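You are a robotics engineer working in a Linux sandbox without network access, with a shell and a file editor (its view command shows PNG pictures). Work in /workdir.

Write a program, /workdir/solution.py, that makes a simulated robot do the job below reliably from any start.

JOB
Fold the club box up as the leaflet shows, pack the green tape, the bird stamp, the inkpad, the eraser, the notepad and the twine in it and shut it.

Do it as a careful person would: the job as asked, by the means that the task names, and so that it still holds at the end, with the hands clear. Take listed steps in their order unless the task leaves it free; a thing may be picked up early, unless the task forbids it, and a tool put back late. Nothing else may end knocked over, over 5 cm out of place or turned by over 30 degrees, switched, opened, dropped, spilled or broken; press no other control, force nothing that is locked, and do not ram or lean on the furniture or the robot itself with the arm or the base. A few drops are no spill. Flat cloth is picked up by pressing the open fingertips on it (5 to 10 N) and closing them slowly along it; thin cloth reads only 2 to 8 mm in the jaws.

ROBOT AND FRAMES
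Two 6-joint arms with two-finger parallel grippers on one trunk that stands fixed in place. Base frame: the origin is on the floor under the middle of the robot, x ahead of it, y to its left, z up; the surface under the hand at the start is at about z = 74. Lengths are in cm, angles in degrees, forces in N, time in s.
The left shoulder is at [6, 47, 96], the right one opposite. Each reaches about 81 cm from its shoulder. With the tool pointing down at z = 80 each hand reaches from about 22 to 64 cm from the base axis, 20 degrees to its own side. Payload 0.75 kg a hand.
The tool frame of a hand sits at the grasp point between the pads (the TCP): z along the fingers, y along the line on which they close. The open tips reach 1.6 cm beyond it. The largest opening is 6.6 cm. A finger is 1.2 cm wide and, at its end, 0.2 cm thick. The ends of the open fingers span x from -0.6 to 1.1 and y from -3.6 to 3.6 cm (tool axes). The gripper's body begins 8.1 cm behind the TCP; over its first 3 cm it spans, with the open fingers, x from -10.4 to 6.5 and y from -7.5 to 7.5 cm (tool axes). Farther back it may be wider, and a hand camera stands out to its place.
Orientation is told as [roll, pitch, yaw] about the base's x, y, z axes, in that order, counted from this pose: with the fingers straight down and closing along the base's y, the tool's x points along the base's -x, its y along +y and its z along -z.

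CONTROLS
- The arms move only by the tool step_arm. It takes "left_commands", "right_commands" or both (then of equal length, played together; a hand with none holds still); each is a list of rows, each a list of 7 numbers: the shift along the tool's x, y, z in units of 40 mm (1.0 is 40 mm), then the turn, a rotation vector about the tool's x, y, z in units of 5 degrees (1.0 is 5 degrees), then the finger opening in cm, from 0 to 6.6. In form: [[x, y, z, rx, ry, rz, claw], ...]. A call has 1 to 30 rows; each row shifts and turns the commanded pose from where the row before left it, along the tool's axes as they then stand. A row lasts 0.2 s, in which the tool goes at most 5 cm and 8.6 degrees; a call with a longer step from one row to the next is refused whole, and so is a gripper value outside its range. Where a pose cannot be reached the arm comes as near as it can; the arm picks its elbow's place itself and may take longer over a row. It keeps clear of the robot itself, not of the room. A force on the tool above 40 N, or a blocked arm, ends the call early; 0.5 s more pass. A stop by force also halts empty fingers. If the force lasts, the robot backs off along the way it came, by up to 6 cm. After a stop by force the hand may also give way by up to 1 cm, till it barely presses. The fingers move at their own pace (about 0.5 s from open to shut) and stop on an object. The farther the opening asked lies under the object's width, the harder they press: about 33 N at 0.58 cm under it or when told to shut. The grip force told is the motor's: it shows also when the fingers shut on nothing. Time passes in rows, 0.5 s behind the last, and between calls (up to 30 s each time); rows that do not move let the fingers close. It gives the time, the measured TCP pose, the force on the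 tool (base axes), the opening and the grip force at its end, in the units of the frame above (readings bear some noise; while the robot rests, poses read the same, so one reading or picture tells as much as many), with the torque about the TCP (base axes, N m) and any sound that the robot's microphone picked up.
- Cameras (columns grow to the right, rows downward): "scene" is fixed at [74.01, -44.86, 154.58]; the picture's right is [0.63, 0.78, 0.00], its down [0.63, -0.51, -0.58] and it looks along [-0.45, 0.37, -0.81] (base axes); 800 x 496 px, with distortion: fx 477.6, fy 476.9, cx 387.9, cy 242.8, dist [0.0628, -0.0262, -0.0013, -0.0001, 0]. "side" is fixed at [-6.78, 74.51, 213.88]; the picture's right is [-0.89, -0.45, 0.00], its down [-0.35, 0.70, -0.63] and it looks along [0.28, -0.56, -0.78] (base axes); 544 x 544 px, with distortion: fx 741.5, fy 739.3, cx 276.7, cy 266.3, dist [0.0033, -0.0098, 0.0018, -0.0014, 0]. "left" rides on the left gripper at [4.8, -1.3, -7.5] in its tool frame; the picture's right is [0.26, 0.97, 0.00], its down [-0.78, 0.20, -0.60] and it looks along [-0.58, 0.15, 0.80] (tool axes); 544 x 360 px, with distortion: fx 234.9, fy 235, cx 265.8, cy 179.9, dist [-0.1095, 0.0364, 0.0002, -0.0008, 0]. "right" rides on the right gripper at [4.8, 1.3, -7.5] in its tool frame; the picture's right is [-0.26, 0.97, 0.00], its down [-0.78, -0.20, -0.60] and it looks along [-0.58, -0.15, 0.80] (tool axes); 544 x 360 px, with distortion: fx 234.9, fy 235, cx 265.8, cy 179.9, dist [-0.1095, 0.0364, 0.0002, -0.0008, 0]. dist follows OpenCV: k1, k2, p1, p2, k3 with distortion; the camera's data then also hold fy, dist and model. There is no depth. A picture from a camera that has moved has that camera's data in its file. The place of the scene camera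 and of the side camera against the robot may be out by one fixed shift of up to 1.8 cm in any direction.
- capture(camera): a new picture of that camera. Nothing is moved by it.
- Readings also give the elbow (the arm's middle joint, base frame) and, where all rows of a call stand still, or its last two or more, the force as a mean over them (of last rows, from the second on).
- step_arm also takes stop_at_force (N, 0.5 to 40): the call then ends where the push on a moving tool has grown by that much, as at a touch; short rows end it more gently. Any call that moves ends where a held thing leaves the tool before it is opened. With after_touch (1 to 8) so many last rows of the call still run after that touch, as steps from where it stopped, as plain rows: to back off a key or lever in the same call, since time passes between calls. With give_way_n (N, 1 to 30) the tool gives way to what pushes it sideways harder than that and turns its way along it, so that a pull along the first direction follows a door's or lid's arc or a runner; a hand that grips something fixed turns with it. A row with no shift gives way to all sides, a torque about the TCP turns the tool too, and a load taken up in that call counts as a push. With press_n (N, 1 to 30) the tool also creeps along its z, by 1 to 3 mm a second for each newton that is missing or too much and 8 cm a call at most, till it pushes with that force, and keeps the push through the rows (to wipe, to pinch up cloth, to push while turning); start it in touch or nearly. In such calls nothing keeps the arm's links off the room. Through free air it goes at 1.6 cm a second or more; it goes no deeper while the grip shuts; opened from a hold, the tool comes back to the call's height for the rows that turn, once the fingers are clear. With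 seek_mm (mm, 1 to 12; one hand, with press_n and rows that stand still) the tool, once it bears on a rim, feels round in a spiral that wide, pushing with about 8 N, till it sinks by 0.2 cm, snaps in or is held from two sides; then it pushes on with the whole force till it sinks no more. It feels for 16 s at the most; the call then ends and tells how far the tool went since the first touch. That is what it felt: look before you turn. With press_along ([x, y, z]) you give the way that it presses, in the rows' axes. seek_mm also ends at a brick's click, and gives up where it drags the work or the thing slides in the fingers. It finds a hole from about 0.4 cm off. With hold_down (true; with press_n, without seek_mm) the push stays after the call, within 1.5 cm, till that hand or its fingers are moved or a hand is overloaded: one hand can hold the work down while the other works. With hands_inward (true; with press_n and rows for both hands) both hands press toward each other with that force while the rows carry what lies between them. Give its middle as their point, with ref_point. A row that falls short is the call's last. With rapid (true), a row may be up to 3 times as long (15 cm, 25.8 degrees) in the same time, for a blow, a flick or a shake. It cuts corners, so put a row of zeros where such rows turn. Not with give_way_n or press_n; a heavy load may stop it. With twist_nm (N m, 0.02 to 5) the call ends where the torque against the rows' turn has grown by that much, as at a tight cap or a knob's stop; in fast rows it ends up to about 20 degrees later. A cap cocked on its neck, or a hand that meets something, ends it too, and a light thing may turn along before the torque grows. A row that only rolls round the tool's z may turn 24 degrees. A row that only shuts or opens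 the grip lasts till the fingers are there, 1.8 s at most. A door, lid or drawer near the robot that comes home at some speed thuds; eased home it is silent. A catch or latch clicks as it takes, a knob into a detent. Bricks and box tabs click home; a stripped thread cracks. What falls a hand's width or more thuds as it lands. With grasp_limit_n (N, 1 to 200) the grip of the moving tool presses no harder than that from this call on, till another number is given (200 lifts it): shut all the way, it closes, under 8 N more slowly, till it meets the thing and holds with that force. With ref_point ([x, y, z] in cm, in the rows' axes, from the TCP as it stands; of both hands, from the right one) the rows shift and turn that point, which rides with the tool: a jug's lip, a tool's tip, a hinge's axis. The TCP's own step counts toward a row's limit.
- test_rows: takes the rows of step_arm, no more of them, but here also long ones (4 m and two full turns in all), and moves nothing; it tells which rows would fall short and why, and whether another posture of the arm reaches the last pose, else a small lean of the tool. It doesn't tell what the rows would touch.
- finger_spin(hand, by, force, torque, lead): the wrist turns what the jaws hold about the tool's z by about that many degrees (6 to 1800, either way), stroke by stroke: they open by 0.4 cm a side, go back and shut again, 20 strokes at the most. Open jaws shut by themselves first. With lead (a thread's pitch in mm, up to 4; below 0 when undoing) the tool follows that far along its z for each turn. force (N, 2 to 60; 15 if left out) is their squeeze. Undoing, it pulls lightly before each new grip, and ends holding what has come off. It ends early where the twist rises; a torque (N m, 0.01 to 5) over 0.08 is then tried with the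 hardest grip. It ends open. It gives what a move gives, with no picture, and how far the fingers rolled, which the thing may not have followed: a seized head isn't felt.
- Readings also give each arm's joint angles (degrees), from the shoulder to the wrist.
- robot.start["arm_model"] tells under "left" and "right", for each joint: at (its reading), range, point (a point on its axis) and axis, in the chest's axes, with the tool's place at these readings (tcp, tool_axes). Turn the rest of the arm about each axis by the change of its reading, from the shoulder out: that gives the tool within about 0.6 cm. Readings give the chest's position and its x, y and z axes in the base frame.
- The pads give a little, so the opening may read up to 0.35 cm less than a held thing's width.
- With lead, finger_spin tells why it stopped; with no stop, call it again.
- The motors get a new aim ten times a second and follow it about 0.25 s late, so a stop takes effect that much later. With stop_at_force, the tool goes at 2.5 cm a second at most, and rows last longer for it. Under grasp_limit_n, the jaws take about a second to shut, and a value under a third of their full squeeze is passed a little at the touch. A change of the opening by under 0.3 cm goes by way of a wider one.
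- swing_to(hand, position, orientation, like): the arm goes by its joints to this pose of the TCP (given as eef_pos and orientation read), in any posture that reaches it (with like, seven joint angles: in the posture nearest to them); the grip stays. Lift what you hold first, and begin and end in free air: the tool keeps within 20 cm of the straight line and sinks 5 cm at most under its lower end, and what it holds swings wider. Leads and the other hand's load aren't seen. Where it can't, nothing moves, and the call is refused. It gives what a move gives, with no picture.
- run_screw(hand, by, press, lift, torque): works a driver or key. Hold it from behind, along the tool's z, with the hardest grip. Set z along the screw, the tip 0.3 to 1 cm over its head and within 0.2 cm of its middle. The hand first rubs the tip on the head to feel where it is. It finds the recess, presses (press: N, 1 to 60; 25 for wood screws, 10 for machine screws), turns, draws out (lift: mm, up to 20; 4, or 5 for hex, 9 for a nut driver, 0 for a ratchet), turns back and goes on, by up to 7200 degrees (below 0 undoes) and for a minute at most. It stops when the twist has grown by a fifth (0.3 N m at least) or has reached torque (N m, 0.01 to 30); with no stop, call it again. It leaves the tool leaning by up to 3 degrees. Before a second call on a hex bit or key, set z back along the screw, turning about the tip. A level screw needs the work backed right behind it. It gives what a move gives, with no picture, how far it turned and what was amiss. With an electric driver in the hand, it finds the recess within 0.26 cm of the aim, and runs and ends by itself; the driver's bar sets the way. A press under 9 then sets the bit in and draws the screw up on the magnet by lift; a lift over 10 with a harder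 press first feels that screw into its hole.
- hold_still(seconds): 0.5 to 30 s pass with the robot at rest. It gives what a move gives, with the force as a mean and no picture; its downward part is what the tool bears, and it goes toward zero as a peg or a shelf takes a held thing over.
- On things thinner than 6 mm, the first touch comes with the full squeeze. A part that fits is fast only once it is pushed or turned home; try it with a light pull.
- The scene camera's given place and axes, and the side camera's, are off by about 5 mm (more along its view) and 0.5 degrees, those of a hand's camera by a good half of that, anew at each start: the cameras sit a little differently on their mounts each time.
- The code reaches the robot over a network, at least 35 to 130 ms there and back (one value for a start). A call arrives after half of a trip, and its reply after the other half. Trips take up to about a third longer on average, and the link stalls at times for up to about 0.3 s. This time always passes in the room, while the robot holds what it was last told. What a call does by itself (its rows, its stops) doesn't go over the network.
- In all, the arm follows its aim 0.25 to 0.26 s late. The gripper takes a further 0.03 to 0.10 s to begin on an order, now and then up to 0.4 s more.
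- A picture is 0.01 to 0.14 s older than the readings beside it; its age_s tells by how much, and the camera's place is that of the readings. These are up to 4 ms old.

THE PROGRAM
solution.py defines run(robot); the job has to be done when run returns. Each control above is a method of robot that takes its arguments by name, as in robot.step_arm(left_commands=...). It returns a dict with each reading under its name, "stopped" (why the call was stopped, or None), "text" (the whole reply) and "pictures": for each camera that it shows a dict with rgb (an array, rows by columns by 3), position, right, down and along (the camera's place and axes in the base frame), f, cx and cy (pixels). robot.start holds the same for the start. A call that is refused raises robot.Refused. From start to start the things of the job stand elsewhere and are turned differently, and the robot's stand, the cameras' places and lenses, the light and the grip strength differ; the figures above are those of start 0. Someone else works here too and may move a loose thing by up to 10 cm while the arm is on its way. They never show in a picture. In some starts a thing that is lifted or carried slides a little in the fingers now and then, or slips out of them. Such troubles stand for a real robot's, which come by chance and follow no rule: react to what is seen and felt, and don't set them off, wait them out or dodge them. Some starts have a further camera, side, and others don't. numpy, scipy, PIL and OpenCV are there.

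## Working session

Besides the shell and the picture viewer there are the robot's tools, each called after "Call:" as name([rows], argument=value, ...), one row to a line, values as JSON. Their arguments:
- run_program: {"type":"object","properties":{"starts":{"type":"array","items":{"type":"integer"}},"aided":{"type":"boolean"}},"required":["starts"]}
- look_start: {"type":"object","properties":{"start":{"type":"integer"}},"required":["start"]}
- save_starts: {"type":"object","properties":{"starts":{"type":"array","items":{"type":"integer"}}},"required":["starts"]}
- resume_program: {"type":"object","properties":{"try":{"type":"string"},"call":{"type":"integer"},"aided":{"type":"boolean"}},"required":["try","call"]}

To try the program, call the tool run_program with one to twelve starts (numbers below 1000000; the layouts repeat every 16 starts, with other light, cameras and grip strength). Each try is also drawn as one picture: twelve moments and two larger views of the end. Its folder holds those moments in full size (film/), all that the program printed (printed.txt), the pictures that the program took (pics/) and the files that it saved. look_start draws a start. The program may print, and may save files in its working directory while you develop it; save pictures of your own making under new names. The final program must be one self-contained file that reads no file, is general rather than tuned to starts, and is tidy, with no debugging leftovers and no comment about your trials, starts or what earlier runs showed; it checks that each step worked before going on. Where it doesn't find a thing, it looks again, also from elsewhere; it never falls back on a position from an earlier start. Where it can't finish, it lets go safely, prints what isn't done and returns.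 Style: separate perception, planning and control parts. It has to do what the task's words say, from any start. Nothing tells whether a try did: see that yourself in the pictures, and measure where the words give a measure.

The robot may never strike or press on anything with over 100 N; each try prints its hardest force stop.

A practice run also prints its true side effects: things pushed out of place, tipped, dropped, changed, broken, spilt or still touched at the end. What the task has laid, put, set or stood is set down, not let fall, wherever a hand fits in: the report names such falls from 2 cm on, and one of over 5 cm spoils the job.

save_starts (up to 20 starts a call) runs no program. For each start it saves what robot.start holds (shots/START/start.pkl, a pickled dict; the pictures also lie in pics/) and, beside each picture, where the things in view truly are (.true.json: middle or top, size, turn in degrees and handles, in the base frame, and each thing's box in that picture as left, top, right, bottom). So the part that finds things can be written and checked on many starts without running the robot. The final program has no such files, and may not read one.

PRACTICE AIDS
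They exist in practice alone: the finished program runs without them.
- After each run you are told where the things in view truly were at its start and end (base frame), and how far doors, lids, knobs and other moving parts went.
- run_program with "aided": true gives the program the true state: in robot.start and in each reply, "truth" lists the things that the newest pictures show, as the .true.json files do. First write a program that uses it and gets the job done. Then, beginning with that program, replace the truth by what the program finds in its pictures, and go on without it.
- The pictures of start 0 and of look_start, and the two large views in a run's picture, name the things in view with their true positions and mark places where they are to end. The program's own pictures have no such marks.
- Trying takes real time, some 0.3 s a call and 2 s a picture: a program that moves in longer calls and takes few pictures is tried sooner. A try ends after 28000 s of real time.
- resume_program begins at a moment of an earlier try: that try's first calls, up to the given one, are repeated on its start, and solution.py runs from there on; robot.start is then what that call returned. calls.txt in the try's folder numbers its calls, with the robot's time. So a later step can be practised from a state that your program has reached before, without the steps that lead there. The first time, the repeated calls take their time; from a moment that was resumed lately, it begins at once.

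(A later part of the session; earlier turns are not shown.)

```bash
cd /workdir; ls runs | tail -15; wc -l lib/*.py; cat runs/058_start208/log.txt | tail -80
```

```text
055_start98
056_start111
057_start111
058_start208
058_start209
058_start213
058_start214
058_start215
058_start216
058_start217
058_start218
058_start219
058_start220
058_start221
058_start223
   110 lib/card.py
    98 lib/dev.py
    50 lib/ex.py
   532 lib/fold.py
    83 lib/geo.py
   166 lib/job.py
    44 lib/kin.py
   224 lib/motion.py
   108 lib/pack.py
   272 lib/plan.py
    68 lib/rig.py
    70 lib/shape.py
   167 lib/things.py
   202 lib/vision.py
   117 lib/watch.py
   282 lib/world.py
  2593 total
286 45 10 10 l [-10.7   7.5   6.5] F [-1 -2 -4] w 0.19 | [36.7, -8.4] 6.0 33 side+=88 front=37 top=13 inner=13 back=6
287 96 12 8 l [-4.1  7.5  8.1] F [-4  8  1] w 0.19 | [36.8, -8.2] 5.0 34 front ear+=90 front=91
288 96 35 3 l [-3.1  7.5  7.6] F [-3  5  2] w 0.19 | [36.8, -8.3] 5.0 34 top=29
289 92 62 0 l [-2.4  7.6  6.5] F [1 3 4] w 0.19 | [36.7, -8.3] 5.0 34 top=50
290 held l [-2.5  7.6  6.3] F [1 3 5] w 0.19 | [36.7, -8.3] 5.0 34 top=53
291 52 30 0 l [-8.9  7.6  7.2] F [ 4 -7  1] w 0.19 | [36.6, -8.4] 5.0 32 front ear+=87 front=50 top=31 inner=2 back=2
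293 out l [-9.  13.5  6.6] F [ 1 -7  1] w 2.98 | [36.6, -8.5] 5.0 32 top=28
296 down r [5.7 4.1 6.9] F [ 8  8 -2] w 1.97 | [36.4, -6.8] 6.0  
303 look leriscsi 0.82 [36.4 -6.7  6.4] err [-0.   0.1  0.4] front:48/50 top:71/28 inner:-19/1
CK s4 303 t=491 wall 880 cpu 52
314 roll 1 r [-9.  -5.1  7.2] F [-6 -5  2] w 0.0 | [36.4, -6.8] 6.0  front=55 top=34
315 roll 2 r [-6.8 -5.1  7.7] F [-6 -6  1] w 0.0 | [36.4, -6.8] 6.0 1 front=68
316 roll 3 r [-4.6 -5.   6.6] F [-8 -5  2] w 1.76 | [36.4, -6.8] 6.0  front ear-=93 front=91 top=44 inner=5
317 roll 4 r [-4.7 -5.   6. ] F [-9 -5  5] w 3.4 | [36.4, -6.8] 6.0  top=60 inner=9
318 roll 5 r [-4.5 -4.9  5.2] F [-1  2  7] w 4.35 | [36.4, -6.8] 6.0  front ear-=97 top=74
319 roll 6 r [-4.2 -4.9  4.5] F [1 2 6] w 4.41 | [36.4, -6.8] 6.0  front ear-=94 side-=89 top=87
320 roll 7 r [-4.2 -4.9  3.8] F [0 1 8] w 4.41 | [36.4, -6.8] 6.0  top=95 inner=12
321 roll 8 r [-4.2 -4.9  3.4] F [1 0 8] w 4.41 | [36.4, -6.8] 6.0  top=98 inner=15
322 roll 9 r [-4.2 -4.8  2.7] F [2 1 8] w 4.14 | [36.4, -6.8] 6.0  inner=27
323 roll 10 r [-4.3 -4.9  1.8] F [-3 -3  6] w 3.78 | [36.4, -6.8] 6.0  inner=42
324 roll 11 r [-4.5 -5.   1.3] F [-3 -3  5] w 3.3 | [36.4, -6.8] 6.0  front ear-=91 inner=52
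327 low r [-4.9 -5.1  1.3] F [5 1 8] w 3.36 | [36.4, -6.8] 6.0  inner=58
329 squeeze 0 r [-5.4 -5.   1.4] F [-9 -5  4] w 0.84 | [36.2, -6.7] 5.0  top=72 inner=109
332 shut r [-5.3 -4.9  1.4] F [-5 -5 10] w 0.84 | [36.4, -6.5] 6.0  
334 look lesc 0.79 [36.4 -6.4  6. ] err [-0.   0.1  0. ] front ear+:83/90 front ear-:82/90
341 press 12 0.00 8 0.90 l [-5.3  6.2  4.7] F [ 4 -7 13] w 0.0 | [36.5, -6.4] 6.0 1 inner=102
   SOUND heard click, click
343 press 20 0.00 8 0.88 l [-5.4  6.2  4.7] F [ 3 -5 17] w 0.0 | [36.5, -6.4] 6.0 1 
352 look leriscsi 0.83 [36.2 -6.   6.2] err [0.  0.2 0.2] top:81/72 inner:99/98
CK s5 352 t=555 wall 1002 cpu 56
358 pinched r [ 0.6 -9.1  3. ] F [-5 -4  3] w 0.19 | [36.3, -6.3] 7.0  top=81 inner=98
359 carried r [ 0.7 -9.1  3.1] F [ 3  8 -4] w 0.19 | [28.6, -3.7] -4.0  back=-0
362 look lerisc 0.86 [28.6 -3.6 -4.1] err [ 0.1  0.1 -0.1] 
369 tipped 50 r [ 3.6 -9.   5.6] F [-16 -11   6] w 0.19 | [29.9, -4.0] -4.0 39 side-=92
370 tipped 98 r [ 9.  -8.9  5. ] F [-16 -14  13] w 0.19 | [34.5, -4.3] -4.0 92 back ear-=92
372 tipped 44 r [ 5.1 -9.1  5.9] F [12  8 -4] w 0.19 | [30.8, -4.0] -4.0 53 side-=89 back ear-=87
381 look leriscsi 0.81 [28.4 -3.5 -3.6] err [] back:46/46
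CK s6 381 t=602 wall 1101 cpu 64
393 pinched l [4.3 9.2 5.7] F [-4  4  1] w 0.19 | [30.1, -3.8] -4.0 46 back=46
394 lifted l [3.  9.3 5.4] F [ 7 -8 -3] w 0.19 | [29.2, -3.7] -3.0 34 
398 under r [22.6 -5.4  1.5] F [-7 -7  4] w 3.99 | [29.2, -3.6] -4.0 34 back=42
407 pinned l [14.1 -0.6  0.3] F [ 5 -5 20] w 0.0 | [29.7, -3.6] -2.0 46 back=46 flap=4
410 look lerisc 0.63 [28.1 -3.3 -2.2] err [] flap:3/4
411 started r [22.2 -4.8  1.8] F [-10  -6   5] w 3.97 | [29.7, -3.6] -2.0 46 flap=0
414 look lerisc 0.63 [28.2 -3.3 -2.2] err [] flap:-0/0
415 over 126 r [18.8 -4.8  3.8] F [10  6 -4] w 3.99 | [29.7, -3.6] -2.0 46 
417 held 126 r [18.7 -4.8  3.9] F [ 6  4 -4] w 3.99 | [29.7, -3.6] -2.0 46 
426 look leriscsi 0.86 [28.  -3.2 -2.2] err [] flap:-0/0
437 pinched l [4.2 9.3 5.5] F [ 2 -1  4] w 0.19 | [29.6, -3.4] -2.0 45 
438 lifted l [3.2 9.3 5.2] F [ 6 -8 -4] w 0.19 | [29.0, -3.3] -2.0 33 
442 under r [22.3 -5.   1.6] F [-8 -5  3] w 3.99 | [29.0, -3.3] -2.0 33 back=42
451 pinned l [14.2 -0.6  0.3] F [ 11 -13  24] w 0.0 | [29.7, -3.1] -2.0 45 back=45 flap=13
454 look lerisc 0.68 [28.2 -2.8 -2. ] err [] flap:16/13
455 started r [22.5 -5.   1.9] F [-8 -5  3] w 3.99 | [29.5, -2.9] -3.0 45 flap=0
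458 look lerisc 0.71 [28.  -2.7 -2.3] err [] flap:-0/0
459 over 127 r [18.7 -4.7  3.8] F [10  6 -4] w 3.99 | [29.5, -2.9] -3.0 45 
461 held 126 r [18.7 -4.6  4. ] F [ 7  4 -3] w 3.99 | [29.5, -2.9] -3.0 45 
470 look leriscsi 0.89 [27.8 -2.4 -2.4] err [] flap:-0/0
480 pinched l [4.  9.2 5.6] F [ 1 -2  5] w 0.19 | [29.3, -2.7] -3.0 44 
481 lifted l [3.  9.2 5.2] F [ 5 -6 -3] w 0.19 | [28.7, -2.6] -2.0 33 
483 under r [22.2 -5.1  1.5] F [-10  -6   3] w 3.99 | [28.7, -2.6] -2.0 32 back=41
491 pinned l [14.2 -0.6  0.4] F [ 10 -10  21] w 0.0 | [29.4, -2.4] -3.0 45 back=45 flap=10
494 look lerisc 0.67 [27.9 -2.1 -2.6] err [] flap:18/10
495 started r [22.4 -5.6  1.4] F [-13 -14   7] w 4.03 | [29.1, -2.2] -3.0 45 flap=7
498 look lerisc 0.74 [27.6 -2.  -2.9] err [] flap:6/7
499 over 131 r [18.5 -4.7  3.8] F [10  5 -5] w 3.99 | [29.1, -2.2] -3.0 45 flap=1
501 held 130 r [18.5 -4.7  3.9] F [ 6  4 -4] w 3.99 | [29.1, -2.2] -3.0 45 
510 look leriscsi 0.87 [27.5 -1.7 -3. ] err [] flap:0/1
519 pinched l [4.1 9.2 5.6] F [1 0 6] w 0.19 | [29.0, -2.0] -3.0 45 
520 lifted l [3.1 9.1 5.3] F [ 5 -7 -4] w 0.19 | [28.4, -2.1] -3.0 33 
523 under r [22.4 -5.1  1.4] F [-9 -7  4] w 3.99 | [28.4, -2.1] -3.0 32 back=41
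532 pinned l [14.2 -0.7  0.3] F [ 11 -11  21] w 0.0 | [28.9, -1.9] -3.0 45 back=45 flap=12
535 look lerisc 0.72 [27.5 -1.7 -2.5] err [] flap:16/12
536 started r [22.3 -4.8  1.7] F [-8 -4  5] w 3.97 | [28.7, -1.7] -3.0 45 flap=0
539 look lerisc 0.78 [27.3 -1.5 -2.8] err [] flap:-1/0
540 over 137 r [18.5 -4.8  3.5] F [ 9  6 -5] w 3.99 | [28.7, -1.7] -3.0 45 
542 held 135 r [18.4 -4.8  3.6] F [ 7  4 -4] w 3.99 | [28.7, -1.7] -3.0 45 
551 look leriscsi 0.87 [27.1 -1.3 -2.9] err [] flap:-0/0
FAILED folding the lid's flap it did not come out right in 4 tries {'front ear-': 89.6, 'side-': 88.7, 'front ear+': 89.6, 'side+': 89.6, 'back ear-': 86.3, 'front': 89.4, 'top': 80.7, 'inner': 98.3, 'wing-': 1.2, 'back ear+': 85.9, 'wing+': 0.3, 'back': 44.5, 'lid': 0.0, 'flap': 0.1}
ERR [('run', 69), ('run', 6), ('run', 58), ('fold_flap', 118), ('repeat', 52)] plan.Trouble: it did not come out right in 4 tries
```

```bash
cd /workdir; cat lib/fold.py
```

```text
from pack import *

def by_finger(point, R, opening, side):
    """The pose that puts the tip of the finger on this side of the tool's y at a point."""
    return pose(point, R) @ pose((0, -side * opening / 2, 0))


def axes(x, z):
    return np.stack([x, np.cross(z, x), z], 1)


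def flat_grasp(point, heading, facing):
    """A pose that pinches the flat blank: fingers pointing along heading, tool y up (facing 1) or down."""
    along = turn(Z, heading) @ X
    return pose((*point, CARD / 2), axes(np.cross(facing * Z, along), along))


def set_angle(held):
    """The angle at which a crease comes to rest after it has been held at another."""
    return 0.635 * (held - 12)


def polar(radius, degrees):
    return vec(radius * np.cos(np.radians(degrees)), 0, radius * np.sin(np.radians(degrees)))


def steps(first, last, size):
    return np.linspace(first, last, int(np.ceil(abs(last - first) / size)) + 1)


class Folder:
    """The hand movements that fold the box."""

    def __init__(self, world, mover, watcher, planner):
        self.world, self.mover, self.watcher, self.planner = world, mover, watcher, planner

    def on_box(self, point, R):
        return self.world.box @ pose(point, R)

    def travel(self, hand, target, grip=None, height=7.0):
        """Up, across and down to a pose."""
        start = self.mover.aimed(hand)
        if grip is not None and grip < self.mover.arms[hand].grip - 1:
            self.mover.set_grip(hand, grip)
        level = max(TABLE + height, min(start[2, 3], target[2, 3]))
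        way = [pose((*T[:2, 3], max(level, T[2, 3])), T[:3, :3]) for T in (start, target)]
        self.mover.place(hand, [T for T, end in zip(way, (start, target)) if T[2, 3] > end[2, 3] + 0.2] + [target], grip)

    def rest(self, hand):
        self.mover.arms[hand].push = None
        start, level = self.mover.aimed(hand), TABLE + (17 if self.world.angles["lid"] > 20 else 8)
        if start[2, 3] < level:
            self.mover.move(hand, pose((*start[:2, 3], level), start[:3, :3]), free=True)
        self.mover.swing({hand: Watcher.REST[hand]}, OPEN)

    def rest_both(self):
        away = [hand for hand in HANDS if gap(self.mover.aimed(hand), Watcher.REST[hand])[0] > 2]
        for hand in sorted(away, key=lambda hand: -self.mover.aimed(hand)[2, 3]):
            self.rest(hand)

    def let_all_go(self):
        """Free the fingers from whatever they hold or press on."""
        for hand, arm in self.mover.arms.items():
            arm.push, arm.aim = None, arm.q.copy()
            self.mover.set_grip(hand, min(OPEN, arm.width + 1.5), grasp_limit_n=200)
        for hand in HANDS:
            if self.mover.aimed(hand)[2, 3] < TABLE + 12:
                self.mover.move(hand, self.mover.aimed(hand) @ pose((0, 0, -5)), free=True)
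        self.world.put(on_table(*self.world.box[:2, 3], yaw_of(self.world.box)))
        self.world.loosen(1.5, 6.0)

    def pin(self, hand, point, R, force=16.0, height=7.0, level=CARD):
        """Hold the card down on the table with the fingertips."""
        lowest = apply(pose(R=R), hand_points(SHUT))[:, 2].min()
        at = self.on_box((*point, level - lowest), R)
        self.travel(hand, pose(0.8 * Z) @ at, SHUT, height)
        self.mover.move(hand, at, speed=3)
        self.mover.press(hand, -force * Z)

    def slide(self, target):
        """Slide the flat blank to a pose, pressing on it with one hand, or with both where it is to turn."""
        world, mover = self.world, self.mover
        change = wrap(yaw_of(target) - yaw_of(world.box))
        if abs(change) > 3.5 and gap(world.box @ pose(BALANCE), target @ pose(BALANCE))[0] < 6:
            grips = {hand: (point, inward(hand, 20)) for hand, point in self.planner.turning_points(target).items()}
        else:
            hand = "right" if world.box[1, 3] < 0 else "left"
            bearing = self.planner.bearing(hand, apply(world.box, BALANCE)[:2])
            grips, target = {hand: (BALANCE, aim(15, bearing, bearing))}, target @ about(BALANCE, Z, -change)
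        mover.swing({hand: pose(apply(world.box, point) + 9 * Z, R) for hand, (point, R) in grips.items()})
        start = world.box
        self.watcher.look(cameras=grips)
        if gap(start, world.box)[0] > 2:
            return
        start = world.box
        for hand, (point, R) in grips.items():
            self.pin(hand, point[:2], start[:3, :3].T @ R, 9.0)
        beyond = target @ about(BALANCE, Z, 5.0 * np.sign(change) * (len(grips) - 1))
        distance, angle = gap(start, beyond)
        shares = np.linspace(0, 1, int(max(distance / 1.2, angle / 4)) + 2)[1:]
        boxes = [blend(start @ pose(BALANCE), beyond @ pose(BALANCE), t) @ pose(-BALANCE) for t in shares]
        held = {hand: apply(inverse(start), mover.aimed(hand)[:3, 3]) for hand in grips}
        mover.follow({hand: mover.joint_path(hand, [pose(apply(box, held[hand]), R) for box in boxes]) for hand, (_, R) in grips.items()})
        MARK(self, hand, "slid")
        world.put(target)
        world.loosen(1.0, 5.0)
        for hand in grips:
            mover.arms[hand].push = None
        mover.follow({hand: mover.joint_path(hand, mover.line(hand, [pose(9 * Z) @ mover.tip(hand)])) for hand in grips}, None, True)
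        self.watcher.look(cameras=(*HANDS, "scene"))

    def pinch_up(self, hand, name, along, width, lean=0.0, squeeze=11.0, force=22.0, tilt=16.0):
        """Start a flat flap: one fingertip holds its parent down while the other lifts its edge."""
        mover, arm = self.mover, self.mover.arms[hand]
        crease = self.world.frames()[PANELS[name][0]] @ crease_frame(name) @ pose((0, along, 0))
        inner = -1 if crease[:3, 0] @ vec(-0.3, 1, 0) > 0 else 1

        def at(degrees, opening, x, lift=0.0):
            R = turn(-Y, degrees) @ turn(X, -toward * lean) @ turn(Z, 90 * inner) @ TOOL_DOWN
            return crease @ by_finger((x, 0, CARD / 2 + lift + 0.4 * np.sin(np.radians(lean))), R, opening, inner)
        toward = np.sign(crease[:3, 1] @ (self.world.kinematics[hand].shoulder - crease[:3, 3]))
        x, roll = width + 0.35 - OPEN, -2.2
        self.travel(hand, at(roll, OPEN, x, 0.8), OPEN)
        for _ in range(3):
            mover.move(hand, at(roll, OPEN, x), speed=3)
            mover.press(hand, -force * Z)
            MARK(self, hand, "pressed")
            before = mover.tip(hand)
            mover.follow({hand: [arm.aim] * 5}, {hand: SHUT}, grasp_limit_n=squeeze)
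            MARK(self, hand, "squeezed")
            if arm.width > 5.2:
                break
            roll += 2.2 if crease[:3, 0] @ (mover.tip(hand) - before)[:3, 3] > 0 else -2.2
            arm.push = None
            mover.move(hand, at(roll, OPEN, x, 1.5), free=True)
            mover.set_grip(hand, OPEN)
            mover.place(hand, at(roll, OPEN, x, 0.8))
        else:
            raise Trouble(f"the edge of a flap was not caught by the {hand} hand")
        opening, level = arm.width, roll + 2.2
        x = apply(inverse(crease) @ mover.tip(hand), (0, inner * opening / 2, 0))[0]
        mover.move(hand, [at(level + a, opening - 0.15 * (a / 17) ** 2, x) for a in steps(0, tilt, 2.4)], spin=12)
        mover.wait(1.5)
        MARK(self, hand, "lifted")
        arm.push = None
        mover.move(hand, at(level + tilt, arm.width, x, 0.5))
        mover.move(hand, at(0, OPEN, x, 5), OPEN, free=True, grasp_limit_n=200)
        self.world.expect(name, 9, 4)
        self.watcher.look(name, cameras=(hand,))

    def pushed(self, hand, name, sides=(1, -1)):
        """The angle to which the fingers now push a panel, by the arm's readings."""
        arm = self.mover.arms[hand]
        T = inverse(self.world.frames()[PANELS[name][0]]) @ self.mover.tip(hand)
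        return max(pushed_angle(name, apply(T, finger_points(arm.width, side)), 100) for side in sides)

    def sweep_way(self, hand, name, along, width, skew=0.0, lean=42.0, opening=4.0):
        """The poses in which a fingertip lies behind a flap, by the flap's angle.

        With a skew, the finger comes in from the flap's end, which then lies at along."""
        crease = self.world.frames()[PANELS[name][0]] @ crease_frame(name) @ pose((0, along, 0))
        outward = turn(Z, skew) @ X
        R = crease[:3, :3] @ turn(Z, skew + 180) @ aim(lean, 0, 90 * SIDE[hand])

        def at(degrees, out=0.0, lift=0.0):
            inset = np.sin(np.radians(skew)) * np.interp(degrees, (5, 40), (1.3, 1.5))
            radius = width - (np.interp(degrees, (30, 90), (1.4, 1.0)) if skew else np.interp(degrees, (3, 30), (0.55, 0.8)))
            point = polar(radius, degrees) - inset * Y + out * outward + lift * Z
            point[2] += np.interp(degrees, (120, 170), (0, 0.3))
            return by_finger(apply(crease, point), R, opening, SIDE[hand])
        return at

    def slip_under(self, hand, at, out=1.25, opening=4.0):
        self.travel(hand, at(2, out + 0.45, 0.7), opening, 6)
        self.mover.move(hand, [at(2, out), at(2.4, 0.1)], speed=3)
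        MARK(self, hand, "under")

    def sweep(self, hand, name, at, goal, first=2):
        """Fold a flap right over with the finger that lies under it, and hold it there."""
        mover = self.mover
        mover.move(hand, [at(a) for a in steps(first, goal, 9)[1:]], speed=4)
        more = np.clip(goal - self.pushed(hand, name), 0, 6)
        MARK(self, hand, "over", self.pushed(hand, name))
        mover.move(hand, at(goal + more), speed=3)
        mover.wait(5)
        MARK(self, hand, "held", self.pushed(hand, name))
        mover.move(hand, [at(a) for a in steps(goal, 0.5 * goal, 12)[1:]] + [at(0.4 * goal, 2.0, 2.5)], speed=6)
        self.world.expect(name, set_angle(goal), 6)

    def fold_side(self, hand, goal):
        name = "side" + TAG[hand]
        if self.world.angles[name] < 5.5:
            self.pinch_up(hand, name, 0, 4.53)
        if self.world.angles[name] > 4:
            self.travel(hand, self.on_box((0, SIDE[hand] * 17, 7), inward(hand, 42)))
            self.pin(OTHER[hand], (0, -2.2 * SIDE[hand]), inward(OTHER[hand], 28))
            way = self.sweep_way(hand, name, 0, 4.53)
            self.slip_under(hand, way)
            self.sweep(hand, name, way, goal)
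            for ear in ("front ear", "back ear"):
                self.world.expect(ear + TAG[hand], -15, 7)

    def fold_ear(self, hand, end, goal):
        """Pinch an ear from above, turn it right in about its crease, hold it and bring it back to square."""
        mover, s, other = self.mover, SIDE[hand], OTHER[hand]
        name, side = ("front ear" if end < 0 else "back ear") + TAG[hand], "side" + TAG[hand]
        first, leaning = self.world.angles[name], self.world.angles[side]
        radius, lean = (3.5, 0) if end < 0 else (3.75, 7)
        grasp = pose((end * (EAR_X + radius), s * (HALF_Y + 2.3), CARD / 2), turn(Z, s * lean) @ axes(-end * X, -s * Y))

        def at(degrees):
            upright = np.interp(degrees, (first, first + 30), (leaning, np.clip(leaning, 87, 90)))
            return self.on_panel(name, grasp, **{name: degrees, side: upright})
        if end < 0:
            self.pin(other, (13.3, -5 * s), aim(32, 70 * s, 40 * s), 10)
        else:
            off_stand = np.interp(self.world.box[0, 3], (34.2, 36.6), (35, 0))
            self.pin(other, (-9.6, -5 * s), aim(25, (90 + off_stand) * s, 0), 10)
        self.pinch(hand, at(first))
        mover.move(hand, [at(a) for a in steps(first, goal, 7.5)[1:]])
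        mover.wait(5)
        MARK(self, hand, "held")
        mover.move(hand, [at(a) for a in steps(goal, 0.6 * goal, 7.5)[1:]])
        self.let_go(hand)
        self.world.expect(name, set_angle(goal), 6)

    def play(self, hand, keys, speed, **options):
        """Move through poses, each with its finger opening."""
        poses, openings, last = [], [], (self.mover.aimed(hand), self.mover.arms[hand].grip)
        for target, opening in keys:
            distance, angle = gap(last[0], target)
            count = int(np.ceil(max(distance / speed, angle / 35, abs(opening - last[1]) / 6, 0.01) / 0.2))
            for t in np.arange(1, count + 1) / count:
                poses.append(blend(last[0], target, t))
                openings.append(last[1] + t * (opening - last[1]))
            last = target, opening
        self.mover.follow({hand: self.mover.joint_path(hand, poses)}, {hand: openings}, **options)

    def pinch(self, hand, grasp, opening=3.0, back=3.5, height=9.0):
        self.travel(hand, grasp @ pose((0, 0, -back)), opening, height)
        self.mover.place(hand, grasp, speed=6)
        self.mover.set_grip(hand, SHUT)
        MARK(self, hand, "pinched")
        self.check_hold(hand)

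    def check_hold(self, hand):
        if self.mover.arms[hand].width < CARD / 2:
            raise Trouble(f"the {hand} hand holds no card")

    def let_go(self, hand, opening=2.0, back=5.0):
        self.mover.set_grip(hand, opening)
        self.mover.move(hand, self.mover.aimed(hand) @ pose((0, 0, -back)), free=True)

    def on_panel(self, name, grasp, box=None, **angles):
        """Where a pose, given in the flat blank, is carried by its panel."""
        return self.world.frames_at(self.world.box if box is None else box, {**self.world.angles, **angles})[name] @ grasp

    def raise_front(self, tip=33.0):
        """Tip the box up by a back ear, pinch the inner wall at its end, turn the front wall up and start its top."""
        mover, box = self.mover, self.world.box
        ear = flat_grasp((EAR_X + 3.4, HALF_Y + 2.2), -113, 1)
        wall = flat_grasp((-13.5, 7.4), -95, -1)
        boxes = [box @ about(vec(0, -HALF_Y - 0.2, 0), X, a) for a in steps(0, tip, 6)]

        def fold(*keys):
            for first, last in zip(keys, keys[1:]):
                count = int(abs(sum(last) - sum(first)) / 6) + 2
                way = [dict(zip(("front", "top", "inner"), key)) for key in np.linspace(first, last, count)[1:]]
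                mover.move("left", [self.on_panel("inner", wall, **angles) for angles in way])
                for name, angle in way[-1].items():
                    self.world.expect(name, angle, 7)
                MARK(self, "left", *last)
                for hand in HANDS:
                    self.check_hold(hand)
        self.pinch("right", self.on_panel("back ear+", ear))
        mover.move("right", [self.on_panel("back ear+", ear, b) for b in boxes], spin=20)
        self.world.put(boxes[-1])
        MARK(self, "right", "tipped")
        self.pinch("left", self.on_panel("inner", wall), 5.0, 4.5)
        fold([self.world.angles[name] for name in ("front", "top", "inner")], (45, 10, 10), (96, 12, 8), (96, 35, 3), (92, 62, 0))
        mover.wait(5)
        MARK(self, "left", "held")
        fold((92, 62, 0), (52, 30, 0))
        self.let_go("left", 3.0, 6.0)
        MARK(self, "left", "out")
        mover.move("right", [self.on_panel("back ear+", ear, b) for b in boxes[::-1]], spin=20)
        self.world.put(box)
        self.let_go("right")
        MARK(self, "right", "down")

    def astride(self, side, x, z, opening, tilt):
        """The right hand's pose and opening across the front wall, with its outer (1) or inner (-1) fingertip at a point."""
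        R = turn(-Y, tilt) @ inward("right", 14, 90)
        return self.world.box @ by_finger((x, -5.0, z + 0.11), R, opening, side), opening

    def roll_over(self):
        """Push the inner wall over the front ears and down, while the outer finger backs the front wall."""
        mover, first = self.mover, [self.world.angles[name] for name in ("front", "top", "inner")]
        outer = -6.6 if sum(first) < 125 else -5.85

        def at(front, top, inner, off=0.0):
            heading = front + top + inner
            radius = np.interp(heading, (200, 245), (3.3, 3.9))
            frame = panel_frames(np.eye(4), {"front": front, "top": top, "inner": inner})["inner"]
            x, _, z = apply(frame, (-HALF_X - WALL - WALL_TOP - radius, 0, -off)) - 0.3 * max(0, np.sin(np.radians(heading))) * X
            opening = np.interp(heading, (120, 165), (0, 1)) * max(0, x - outer)
            return self.astride(-1, x, z, opening, np.interp(heading, (100, 160, 220, 245), (7, 0, 0, -5)))
        keys = [(66, 42, 4, 0.3), (80, 58, 8), (82, 68, 10), (84, 78, 12), (85, 83, 18), (86, 88, 25), (86.5, 90, 32),
                (87, 92, 40), (88, 94, 52), (89, 94, 62)]
        if sum(first) < 125:
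            way = [at(*first, 1.8), at(*first, 0.6)] + [at(*key) for key in keys if sum(key) > sum(first)]
        else:
            behind = -HALF_X - 1.0 - WALL * np.cos(np.radians(min(first[0], 55)))
            way = [self.astride(1, *key, 20) for key in ((behind, 8, 6.4), (behind, 2.8, 6.4), (-6.1, 3.6, 6.4), (-5.9, 3.6, 4.6))]
            way += [at(*key) for key in keys[5:]]
        self.pin("left", (8.5, 1.0), inward("left", 30), 18)
        self.travel("right", *way[0], 12)
        for index, key in enumerate(way[1:], 1):
            self.play("right", [key], 3.2)
            MARK(self, "right", "roll", index)
            if np.linalg.norm(mover.arms["right"].force) > 26:
                self.play("right", way[index - 1::-1], 6)
                raise Trouble("the inner wall caught on an ear")
        mover.insist("right", *way[-1], force=12)
        MARK(self, "right", "low")

    def close_wall(self):
        """Press the double wall shut between the jaws, which rise a little so that the tabs pass over the floor."""
        mover, arm = self.mover, self.mover.arms["right"]
        self.play("right", [self.astride(-1, -3.95, 1.3, 2.0, -4), self.astride(-1, -4.9, 1.5, 0.9, 0)], 2)
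        for tilt in (0, 6, 12):
            mover.move("right", self.astride(0, -5.3, 1.5 + tilt / 30, SHUT, tilt)[0], SHUT, 2)
            MARK(self, "right", "squeeze", tilt)
            if arm.width < 1.1:
                break
        else:
            raise Trouble("the double wall did not close")
        mover.move("right", self.astride(0, -5.3, 1.2, SHUT, 0)[0], speed=2)
        self.rest("left")
        MARK(self, "right", "shut")
        for name, angle in (("front", 89), ("top", 73), ("inner", 107)):
            self.world.expect(name, angle, 3)
        self.watcher.look(cameras=("left", "scene"), shift=0.7)

    def latch(self):
        """With the right hand round the double wall, press on its top till the tabs click into the floor."""
        mover, R = self.mover, inward("left", 32, -25)
        self.travel("left", self.on_box((-5.25, 6, 5.8), R), SHUT, 10)
        mover.move("left", self.on_box((-5.25, 6, 4.95), R), speed=2)
        for force, opening, squeeze in ((12, SHUT, 8), (20, SHUT, 8), (20, 1.2, 8), (12, SHUT, 20), (22, SHUT, 8), (28, SHUT, 5), (28, 1.2, 8)):
            if mover.clicks < 2:
                mover.set_grip("right", opening, grasp_limit_n=squeeze)
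                mover.press("left", -force * Z)
                MARK(self, "left", "press", force, opening, squeeze, mover.arms["right"].width)
        mover.set_grip("right", 2.5, grasp_limit_n=200)
        self.rest("left")
        mover.move("right", mover.aimed("right") @ pose((0, 0, -7)), free=True)
        if mover.clicks >= 2:
            self.world.lock({"front": 90, "top": 81, "inner": 99, "side+": 89, "side-": 89, "front ear+": 90, "front ear-": 90})

    def tray_grasp(self, hand, tipped):
        """A pinch on the hand's own side wall, with the tray tipped back about the back wall's crease."""
        point = apply(about(vec(HALF_X, 0, CARD / 2), Y, tipped), (0.3, SIDE[hand] * (HALF_Y + 0.05), 3.6))
        return self.on_box(point, turn(Y, 0.58 * tipped - 10) @ TOOL_DOWN) @ pose((0, 0, 0.7))

    def tip_tray(self, hand, first, last):
        self.mover.move(hand, [self.tray_grasp(hand, a) for a in steps(first, last, 6)[1:]], speed=5)
        MARK(self, hand, "tipped", last)
        self.check_hold(hand)

    def carry_tray(self, target):
        """Take the box by its right wall, set it on its floor and slide it to a pose. The hand keeps hold."""
        tipped = self.world.angles["back"] if self.world.lying == "back" else 0
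        self.pinch("right", self.tray_grasp("right", tipped))
        if tipped:
            self.tip_tray("right", tipped, -4)
            self.world.lying = "floor"
            self.world.expect("back", tipped, 8)
        self.world.put(target)
        self.mover.move("right", self.tray_grasp("right", 0), speed=6, spin=15)
        self.world.loosen(0.4, 3.0)
        MARK(self, "right", "carried")
        self.check_hold("right")

    def shift_tray(self, target):
        self.carry_tray(target)
        self.let_go("right")

    def fold_back(self, goal):
        """Fold the back wall square to the floor, by standing the tray on it."""
        self.carry_tray(self.planner.tip_pose)
        self.watcher.look(cameras=(*HANDS, "scene"))
        self.pin("left", (18.2, 3.0), aim(33, -94, 0), 22, 7.0 if self.world.angles["back"] < 8 else 13.0)
        self.world.lying = "back"
        self.world.expect("back", 40, 10)
        self.tip_tray("right", 0, 50)
        self.tip_tray("right", 50, goal)
        self.mover.wait(5)
        self.tip_tray("right", goal, 44)
        self.let_go("right", 3.0)

    def lift_lid(self, way):
        """Lift the lid by tipping the tray, and put a finger under its flap."""
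        grasp, box = self.tray_grasp("left", self.world.angles["back"]), self.world.box

        def lifted(degrees):
            return about(apply(box, (HALF_X, 0, 0)), box[:3, 1], -degrees) @ grasp
        self.travel("right", way(2, 3.0, 6), 4.0)
        self.pinch("left", grasp, height=13)
        self.mover.move("left", [lifted(6), lifted(12)], speed=4, spin=15)
        MARK(self, "left", "lifted")
        self.check_hold("left")
        self.slip_under("right", way, 2.4)
        self.mover.move("left", [lifted(6), lifted(1)], speed=4, spin=15)
        self.let_go("left", 3.0)
        self.world.expect("flap", 14, 6)

    def fold_flap(self, goal):
        """Pin the lid and fold its flap over, in two goes with a look between them."""
        def way():
            return self.sweep_way("right", "flap", -7.5, 3.7, -70)
        raised = self.world.angles["flap"] > 20
        if raised:
            self.slip_under("right", way(), 2.4)
        else:
            self.lift_lid(way())
        self.pin("left", (14.2, -0.7), aim(32, -75, 0), 26, 13)
        MARK(self, "left", "pinned")
        self.watcher.look("flap", cameras=(*HANDS, "scene"))
        if not raised:
            self.mover.move("right", [way()(a) for a in (*steps(14, 62, 9)[1:], *steps(62, 8, 14)[1:])], speed=4)
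            MARK(self, "right", "started")
            self.world.expect("flap", 26, 8)
            self.watcher.look("flap", cameras=(*HANDS, "scene"))
        self.sweep("right", "flap", way(), goal, 8)

    def fold_wing(self, hand, goal):
        name, along = "wing" + TAG[hand], -SIDE[hand] * 16.3
        if self.world.angles[name] < 6.5:
            self.pinch_up(hand, name, along, 3.76, 16)
        if self.world.angles[name] > 4:
            self.travel(hand, self.on_box((16, SIDE[hand] * 17, 7), inward(hand, 42)))
            self.pin(OTHER[hand], (14.5, -SIDE[hand] * 3.5), inward(OTHER[hand], 25))
            way = self.sweep_way(hand, name, along, 3.76)
            self.slip_under(hand, way)
            self.sweep(hand, name, way, goal)

    def on_lid(self, total, slant, opening=SHUT, flap=None, off=0.0):
        """The right hand's pose and opening with its rear fingertip on the lid, which has turned so far in all.

        The jaws' line slants against the lid. With a flap angle, the front finger folds the flap so far."""
        behind = np.interp(total, (70, 130), (3.2, 3.8))
        if flap is not None:
            opening = behind * np.sin(np.radians(flap)) / np.sin(np.radians(flap - slant))
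        lid = panel_frames(np.eye(4), {"back": min(total, 90), "lid": max(total - 90, 0)})["lid"]
        R = turn(Y, 180 - total - slant) @ inward("right", np.interp(total, (45, 130, 143, 152), (50, 32, 30, 16)), 90)
        point = (HALF_X + WALL + LID + CARD / 2 - behind, np.interp(total, (70, 130), (-6.5, -1.5)), 0)
        local = by_finger(point, lid[:3, :3].T @ R, opening, -1)
        fingers = apply(local, np.vstack([finger_points(opening, side) for side in ((1, -1) if opening < 1 else (-1,))]))
        local[2, 3] -= fingers[inside(OUTLINES["lid"], fingers), 2].max() + off
        return self.world.box @ lid @ local, opening

    def push_lid(self, *keys):
        self.play("right", [self.on_lid(*key) for key in keys], 4)
        self.world.expect("back", min(keys[-1][0], 90), 3)
        self.world.expect("lid", max(keys[-1][0] - 90, 0), 4)
        MARK(self, "right", *keys[-1])

    def bring_lid_over(self):
        """Hold the box by its front wall, push the lid over from behind and take its flap between the jaws."""
        mover = self.mover
        way = [(total, 180 - total - np.interp(total, (45, 90, 135), (14, 26, 48))) for total in steps(min(self.world.angles["back"], 60), 136, 8)]
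        R = turn(-Y, 2) @ inward("left", 40, -90)
        self.travel("left", self.on_box((-5.33, 6.6, 6.0), R), 3.0, 9)
        mover.move("left", self.on_box((-5.33, 6.8, 3.7), R), speed=4)
        mover.set_grip("left", SHUT)
        MARK(self, "left", "pinched")
        self.check_hold("left")
        mover.press("left", -8 * Z)
        self.travel("right", pose(4 * Z) @ self.on_lid(*way[0], off=1.5)[0], SHUT, 15)
        mover.place("right", self.on_lid(*way[0], off=1.0)[0], speed=6)
        self.push_lid(*way)
        self.push_lid((137, -8, 3.0), (138, -8, 6.0), (140, 14, 6.0), (142, 35, 6.0))
        self.push_lid((143, 36, None, 82))
        mover.arms["left"].push = None
        self.play("left", [(self.on_box(point, R), 1.8) for point in ((-5.7, 6.8, 3.9), (-6.1, 7.2, 5.1), (-7.0, 10.2, 8.6))], 6)
        self.world.expect("flap", 85, 8)

    def pin_front(self):
        """Hold the box down by the top of its front wall."""
        mover = self.mover
        for x in (-5.4, -5.15):
            self.watcher.look(cameras=("left", "scene"))
            self.pin("left", (x, 5.5), aim(52, -65, 25), 18, 0, 4.72)
            MARK(self, "left", "pinned")
            tip = apply(inverse(self.world.box), mover.tip("left")[:3, 3])
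            if tip[2] > 4.2 and tip[0] > -6.3:
                return
            mover.arms["left"].push = None
            mover.move("left", [self.on_box(point, aim(52, -65, 25)) for point in ((-7.2, 6, 5.5), (-7.2, 10, 8.6))], free=True)
        raise Trouble("the front wall could not be held down")

    def tuck_flap(self, bend):
        """Bend the flap and lower the lid till the flap is behind the front wall."""
        self.push_lid((146, 36, None, bend - 6))
        self.push_lid((151, 36, None, bend))
        self.push_lid((157, 36, None, bend + 2))
        self.push_lid((162, 31, None, bend + 2))
        self.push_lid((166, 23, None, bend + 1))
        self.mover.insist("right", *self.on_lid(167.5, 19, None, bend + 1), within=0.2, force=13)
        MARK(self, "right", "insisted")
        self.push_lid((172, 10, 4.0), (172, 2, 4.2))
        self.world.expect("flap", 85, 15)
        self.watcher.look("flap", cameras=(*HANDS, "scene"), shift=0.15, yaw=0.7)
        if self.world.angles["flap"] < 75:
            raise Trouble("the flap did not go in")

    def close_lid(self, bend):
        mover = self.mover
        self.bring_lid_over()
        self.pin_front()
        self.tuck_flap(bend)
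        mover.arms["left"].push = None
        mover.move("left", pose(1.0 * Z) @ mover.aimed("left") @ pose((0, 0, -6)), free=True)
        self.push_lid((176, -2, 3.2))
        self.push_lid((181, 0, 3.2))
        mover.press("right", -8 * Z)
        MARK(self, "right", "pressed")
        mover.wait(12)
        mover.arms["right"].push = None
        mover.move("right", pose(8 * Z) @ mover.aimed("right"), speed=6, free=True)
        self.world.expect("flap", 90, 4)
```

```bash
cd /workdir; cat lib/job.py; cat build.py
```

```text
from fold import *

# ---------------------------------------------------------------------------------------------
# The job
# ---------------------------------------------------------------------------------------------


class Job:
    """The leaflet's steps in their order, each checked in pictures and tried again if need be."""

    def __init__(self, robot):
        self.world = World(robot.start)
        self.mover = Mover(robot, self.world, robot.start)
        self.watcher = Watcher(self.world, self.mover, robot.start)
        self.planner = self.packer = self.folder = None

    def steps(self):
        return [("finding the box and the things", self.survey),
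                ("laying the blank out", self.lay_out),
                ("folding the sides", self.fold_sides),
                ("folding the ears", self.fold_ears),
                ("raising the front wall", self.raise_front),
                ("rolling the front wall over", self.roll_over),
                ("folding the back wall", self.fold_back),
                ("folding the lid's flap", self.fold_flap),
                ("folding the lid's wings", self.fold_wings),
                ("setting the box on its floor", self.set_down),
                ("packing the things", self.pack),
                ("shutting the lid", self.shut)]

    def angle(self, name):
        return self.world.angles[name]

    def is_at(self, goal, distance=1.0, angle=3.0):
        apart = gap(self.world.box, goal)
        return apart[0] < distance and apart[1] < angle

    def repeat(self, action, done, creases=(), tries=3):
        """Do something till the pictures show that it is done. Both functions are told how often it was tried."""
        for attempt in range(tries):
            if done(attempt):
                return
            try:
                action(attempt)
            except Trouble as trouble:
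                print(trouble)
                MARK(self, "trouble", trouble)
                self.folder.let_all_go()
            self.folder.rest_both()
            self.watcher.look(*creases)
        if not done(tries):
            raise Trouble(f"it did not come out right in {tries} tries")

    def survey(self):
        self.planner = Planner(self.world, self.watcher.things, self.watcher.survey())
        self.packer = Packer(self.world, self.mover, self.watcher, self.planner)
        self.folder = Folder(self.world, self.mover, self.watcher, self.planner)
        self.folder.rest_both()

    def bring_to_place(self, distance, angle):
        for attempt in range(7):
            if self.planner.in_the_way():
                self.packer.clear_the_way()
            flat = self.angle("side-") < 60
            roomy = flat or self.world.box[0, 3] > STAND_X + 17.8 - 0.15 * attempt
            if roomy and self.is_at(self.planner.fold_pose, distance + 0.15 * attempt, angle + attempt):
                return
            if flat:
                self.folder.slide(self.planner.box_way()[0])
            else:
                self.folder.shift_tray(self.planner.fold_pose)
                self.folder.rest_both()
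                self.watcher.look()
        raise Trouble("the box could not be slid to where it is folded")

    def lay_out(self):
        self.bring_to_place(1.0, 4.0)
        self.watcher.calibrate()
        self.folder.rest_both()

    def fold_sides(self):
        for hand in ("right", "left"):
            names = [part + TAG[hand] for part in ("side", "front ear", "back ear")]

            def fold(attempt):
                self.bring_to_place(1.6, 7)
                self.folder.fold_side(hand, 148 + 4 * (self.angle(names[0]) > 60))
            self.repeat(fold, lambda tried: self.angle(names[0]) > 85 - 3 * min(tried, 3), names, 4)

    def fold_ears(self):
        for hand, end in (("left", -1), ("right", -1), ("right", 1), ("left", 1)):
            name = ("front ear" if end < 0 else "back ear") + TAG[hand]

            def fold(attempt):
                self.bring_to_place(*((0.7, 4) if attempt else (1.6, 7)))
                self.folder.fold_ear(hand, end, 149 + 3 * (self.angle(name) > 60))
            self.repeat(fold, lambda tried: self.angle(name) > 80 - 2 * tried, [name], 4)

    def raise_front(self):
        def fold(attempt):
            self.bring_to_place(*((0.7, 4) if attempt else (1.6, 7)))
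            self.folder.raise_front()
        self.repeat(fold, lambda tried: self.angle("front") > 30 and self.angle("top") + self.angle("inner") > 22, ["front", "top"])

    def roll_over(self):
        def roll(attempt):
            self.bring_to_place(2.5, 9)
            self.folder.roll_over()
            self.folder.close_wall()
            self.folder.latch()
        self.repeat(roll, lambda tried: self.world.locked, ["inner"], 5)

    def fold_back(self):
        self.packer.clear_the_way()
        self.repeat(lambda attempt: self.folder.fold_back(98), lambda tried: self.angle("back") > 35 and self.world.lying == "back", ["back"])

    def fold_flap(self):
        self.repeat(lambda attempt: self.folder.fold_flap(min(115 + 5 * attempt, 125)),
                    lambda tried: self.angle("flap") > 58 - 3 * tried, ["flap"], 4)

    def fold_wings(self):
        for hand in ("right", "left"):
            name = "wing" + TAG[hand]
            self.repeat(lambda attempt: self.folder.fold_wing(hand, 151 + 4 * (self.angle(name) > 60)),
                        lambda tried: self.angle(name) > 83 - 2 * tried, [name], 4)

    def set_tray(self, goal):
        self.repeat(lambda attempt: self.folder.shift_tray(goal), lambda tried: self.world.lying == "floor" and self.is_at(goal, 2.5, 10), ["back"])

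    def set_down(self):
        self.set_tray(self.planner.pack_pose)

    def pack(self):
        for thing in self.watcher.things:
            def pack(attempt):
                nearer = 3.5 * SIDE[self.planner.side_of(thing)] * Y if attempt > 2 else 0 * Y
                self.set_tray(pose(nearer) @ self.planner.pack_pose)
                self.packer.pack(thing)
            self.repeat(pack, lambda tried: self.planner.is_packed(thing, 0.15 * max(0, tried - 1)), (), 7)
            thing.stow(self.world.box)

    def shut(self):
        def close(attempt):
            self.set_down()
            self.folder.close_lid(104 + 3 * attempt)
        self.repeat(close, lambda tried: self.angle("back") + self.angle("lid") > 172, ["lid"], 4)

    def give_up(self):
        try:
            if self.folder:
                self.folder.let_all_go()
                self.folder.rest_both()
        except Trouble as trouble:
            print(trouble)


def run(robot):
    job = Job(robot)
    steps = job.steps()
    for index, (_, step) in enumerate(steps):
        try:
            step()
        except Trouble as trouble:
            print(f"Stopped, as {trouble}. Not done: {', '.join(name for name, _ in steps[index:])}.")
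            return job.give_up()
    print("The box is folded, packed and shut.")
import re, ast, sys
ORDER='geo card shape kin vision world things plan motion watch pack fold job'.split()
HEAD='''"""Folds the club box up as its leaflet shows, packs six things in it and shuts it.

Lengths are in cm and angles in degrees. The parts, in their order:
  models      geometry, the box's blank, the gripper's shape and the arms' kinematics
  perception  the box's pose and creases, the arms' and cameras' errors, and the things, from pictures
  planning    where the box is worked on, and how the things are grasped, carried and put down
  control     following poses with soft joints; looking, packing and folding
  job         the leaflet's steps, each checked and tried again if need be
"""
import re
from collections import Counter, namedtuple
from functools import lru_cache
from itertools import product

import cv2
import numpy as np
from scipy.ndimage import distance_transform_edt, gaussian_filter1d, map_coordinates
from scipy.optimize import least_squares
from scipy.spatial import cKDTree
from scipy.spatial.transform import Rotation as Rot
'''
parts=[]
for m in ORDER:
    s=open('/workdir/lib/%s.py'%m).read()
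    s=re.sub(r'HOOK = \[None\]\n+def MARK.*?\n.*?\n+','',s)
    s='\n'.join(l for l in s.split('\n') if not re.match(r'(from \S+ import|import )',l) and not l.strip().startswith('MARK('))
    parts.append(s.strip('\n'))
src=HEAD+'\n\n'+'\n\n\n'.join(parts)+'\n'
ast.parse(src); assert 'MARK' not in src and 'HOOK' not in src
open(sys.argv[1] if len(sys.argv)>1 else '/workdir/built.py','w').write(src); print(len(src.split('\n')),'lines')
```

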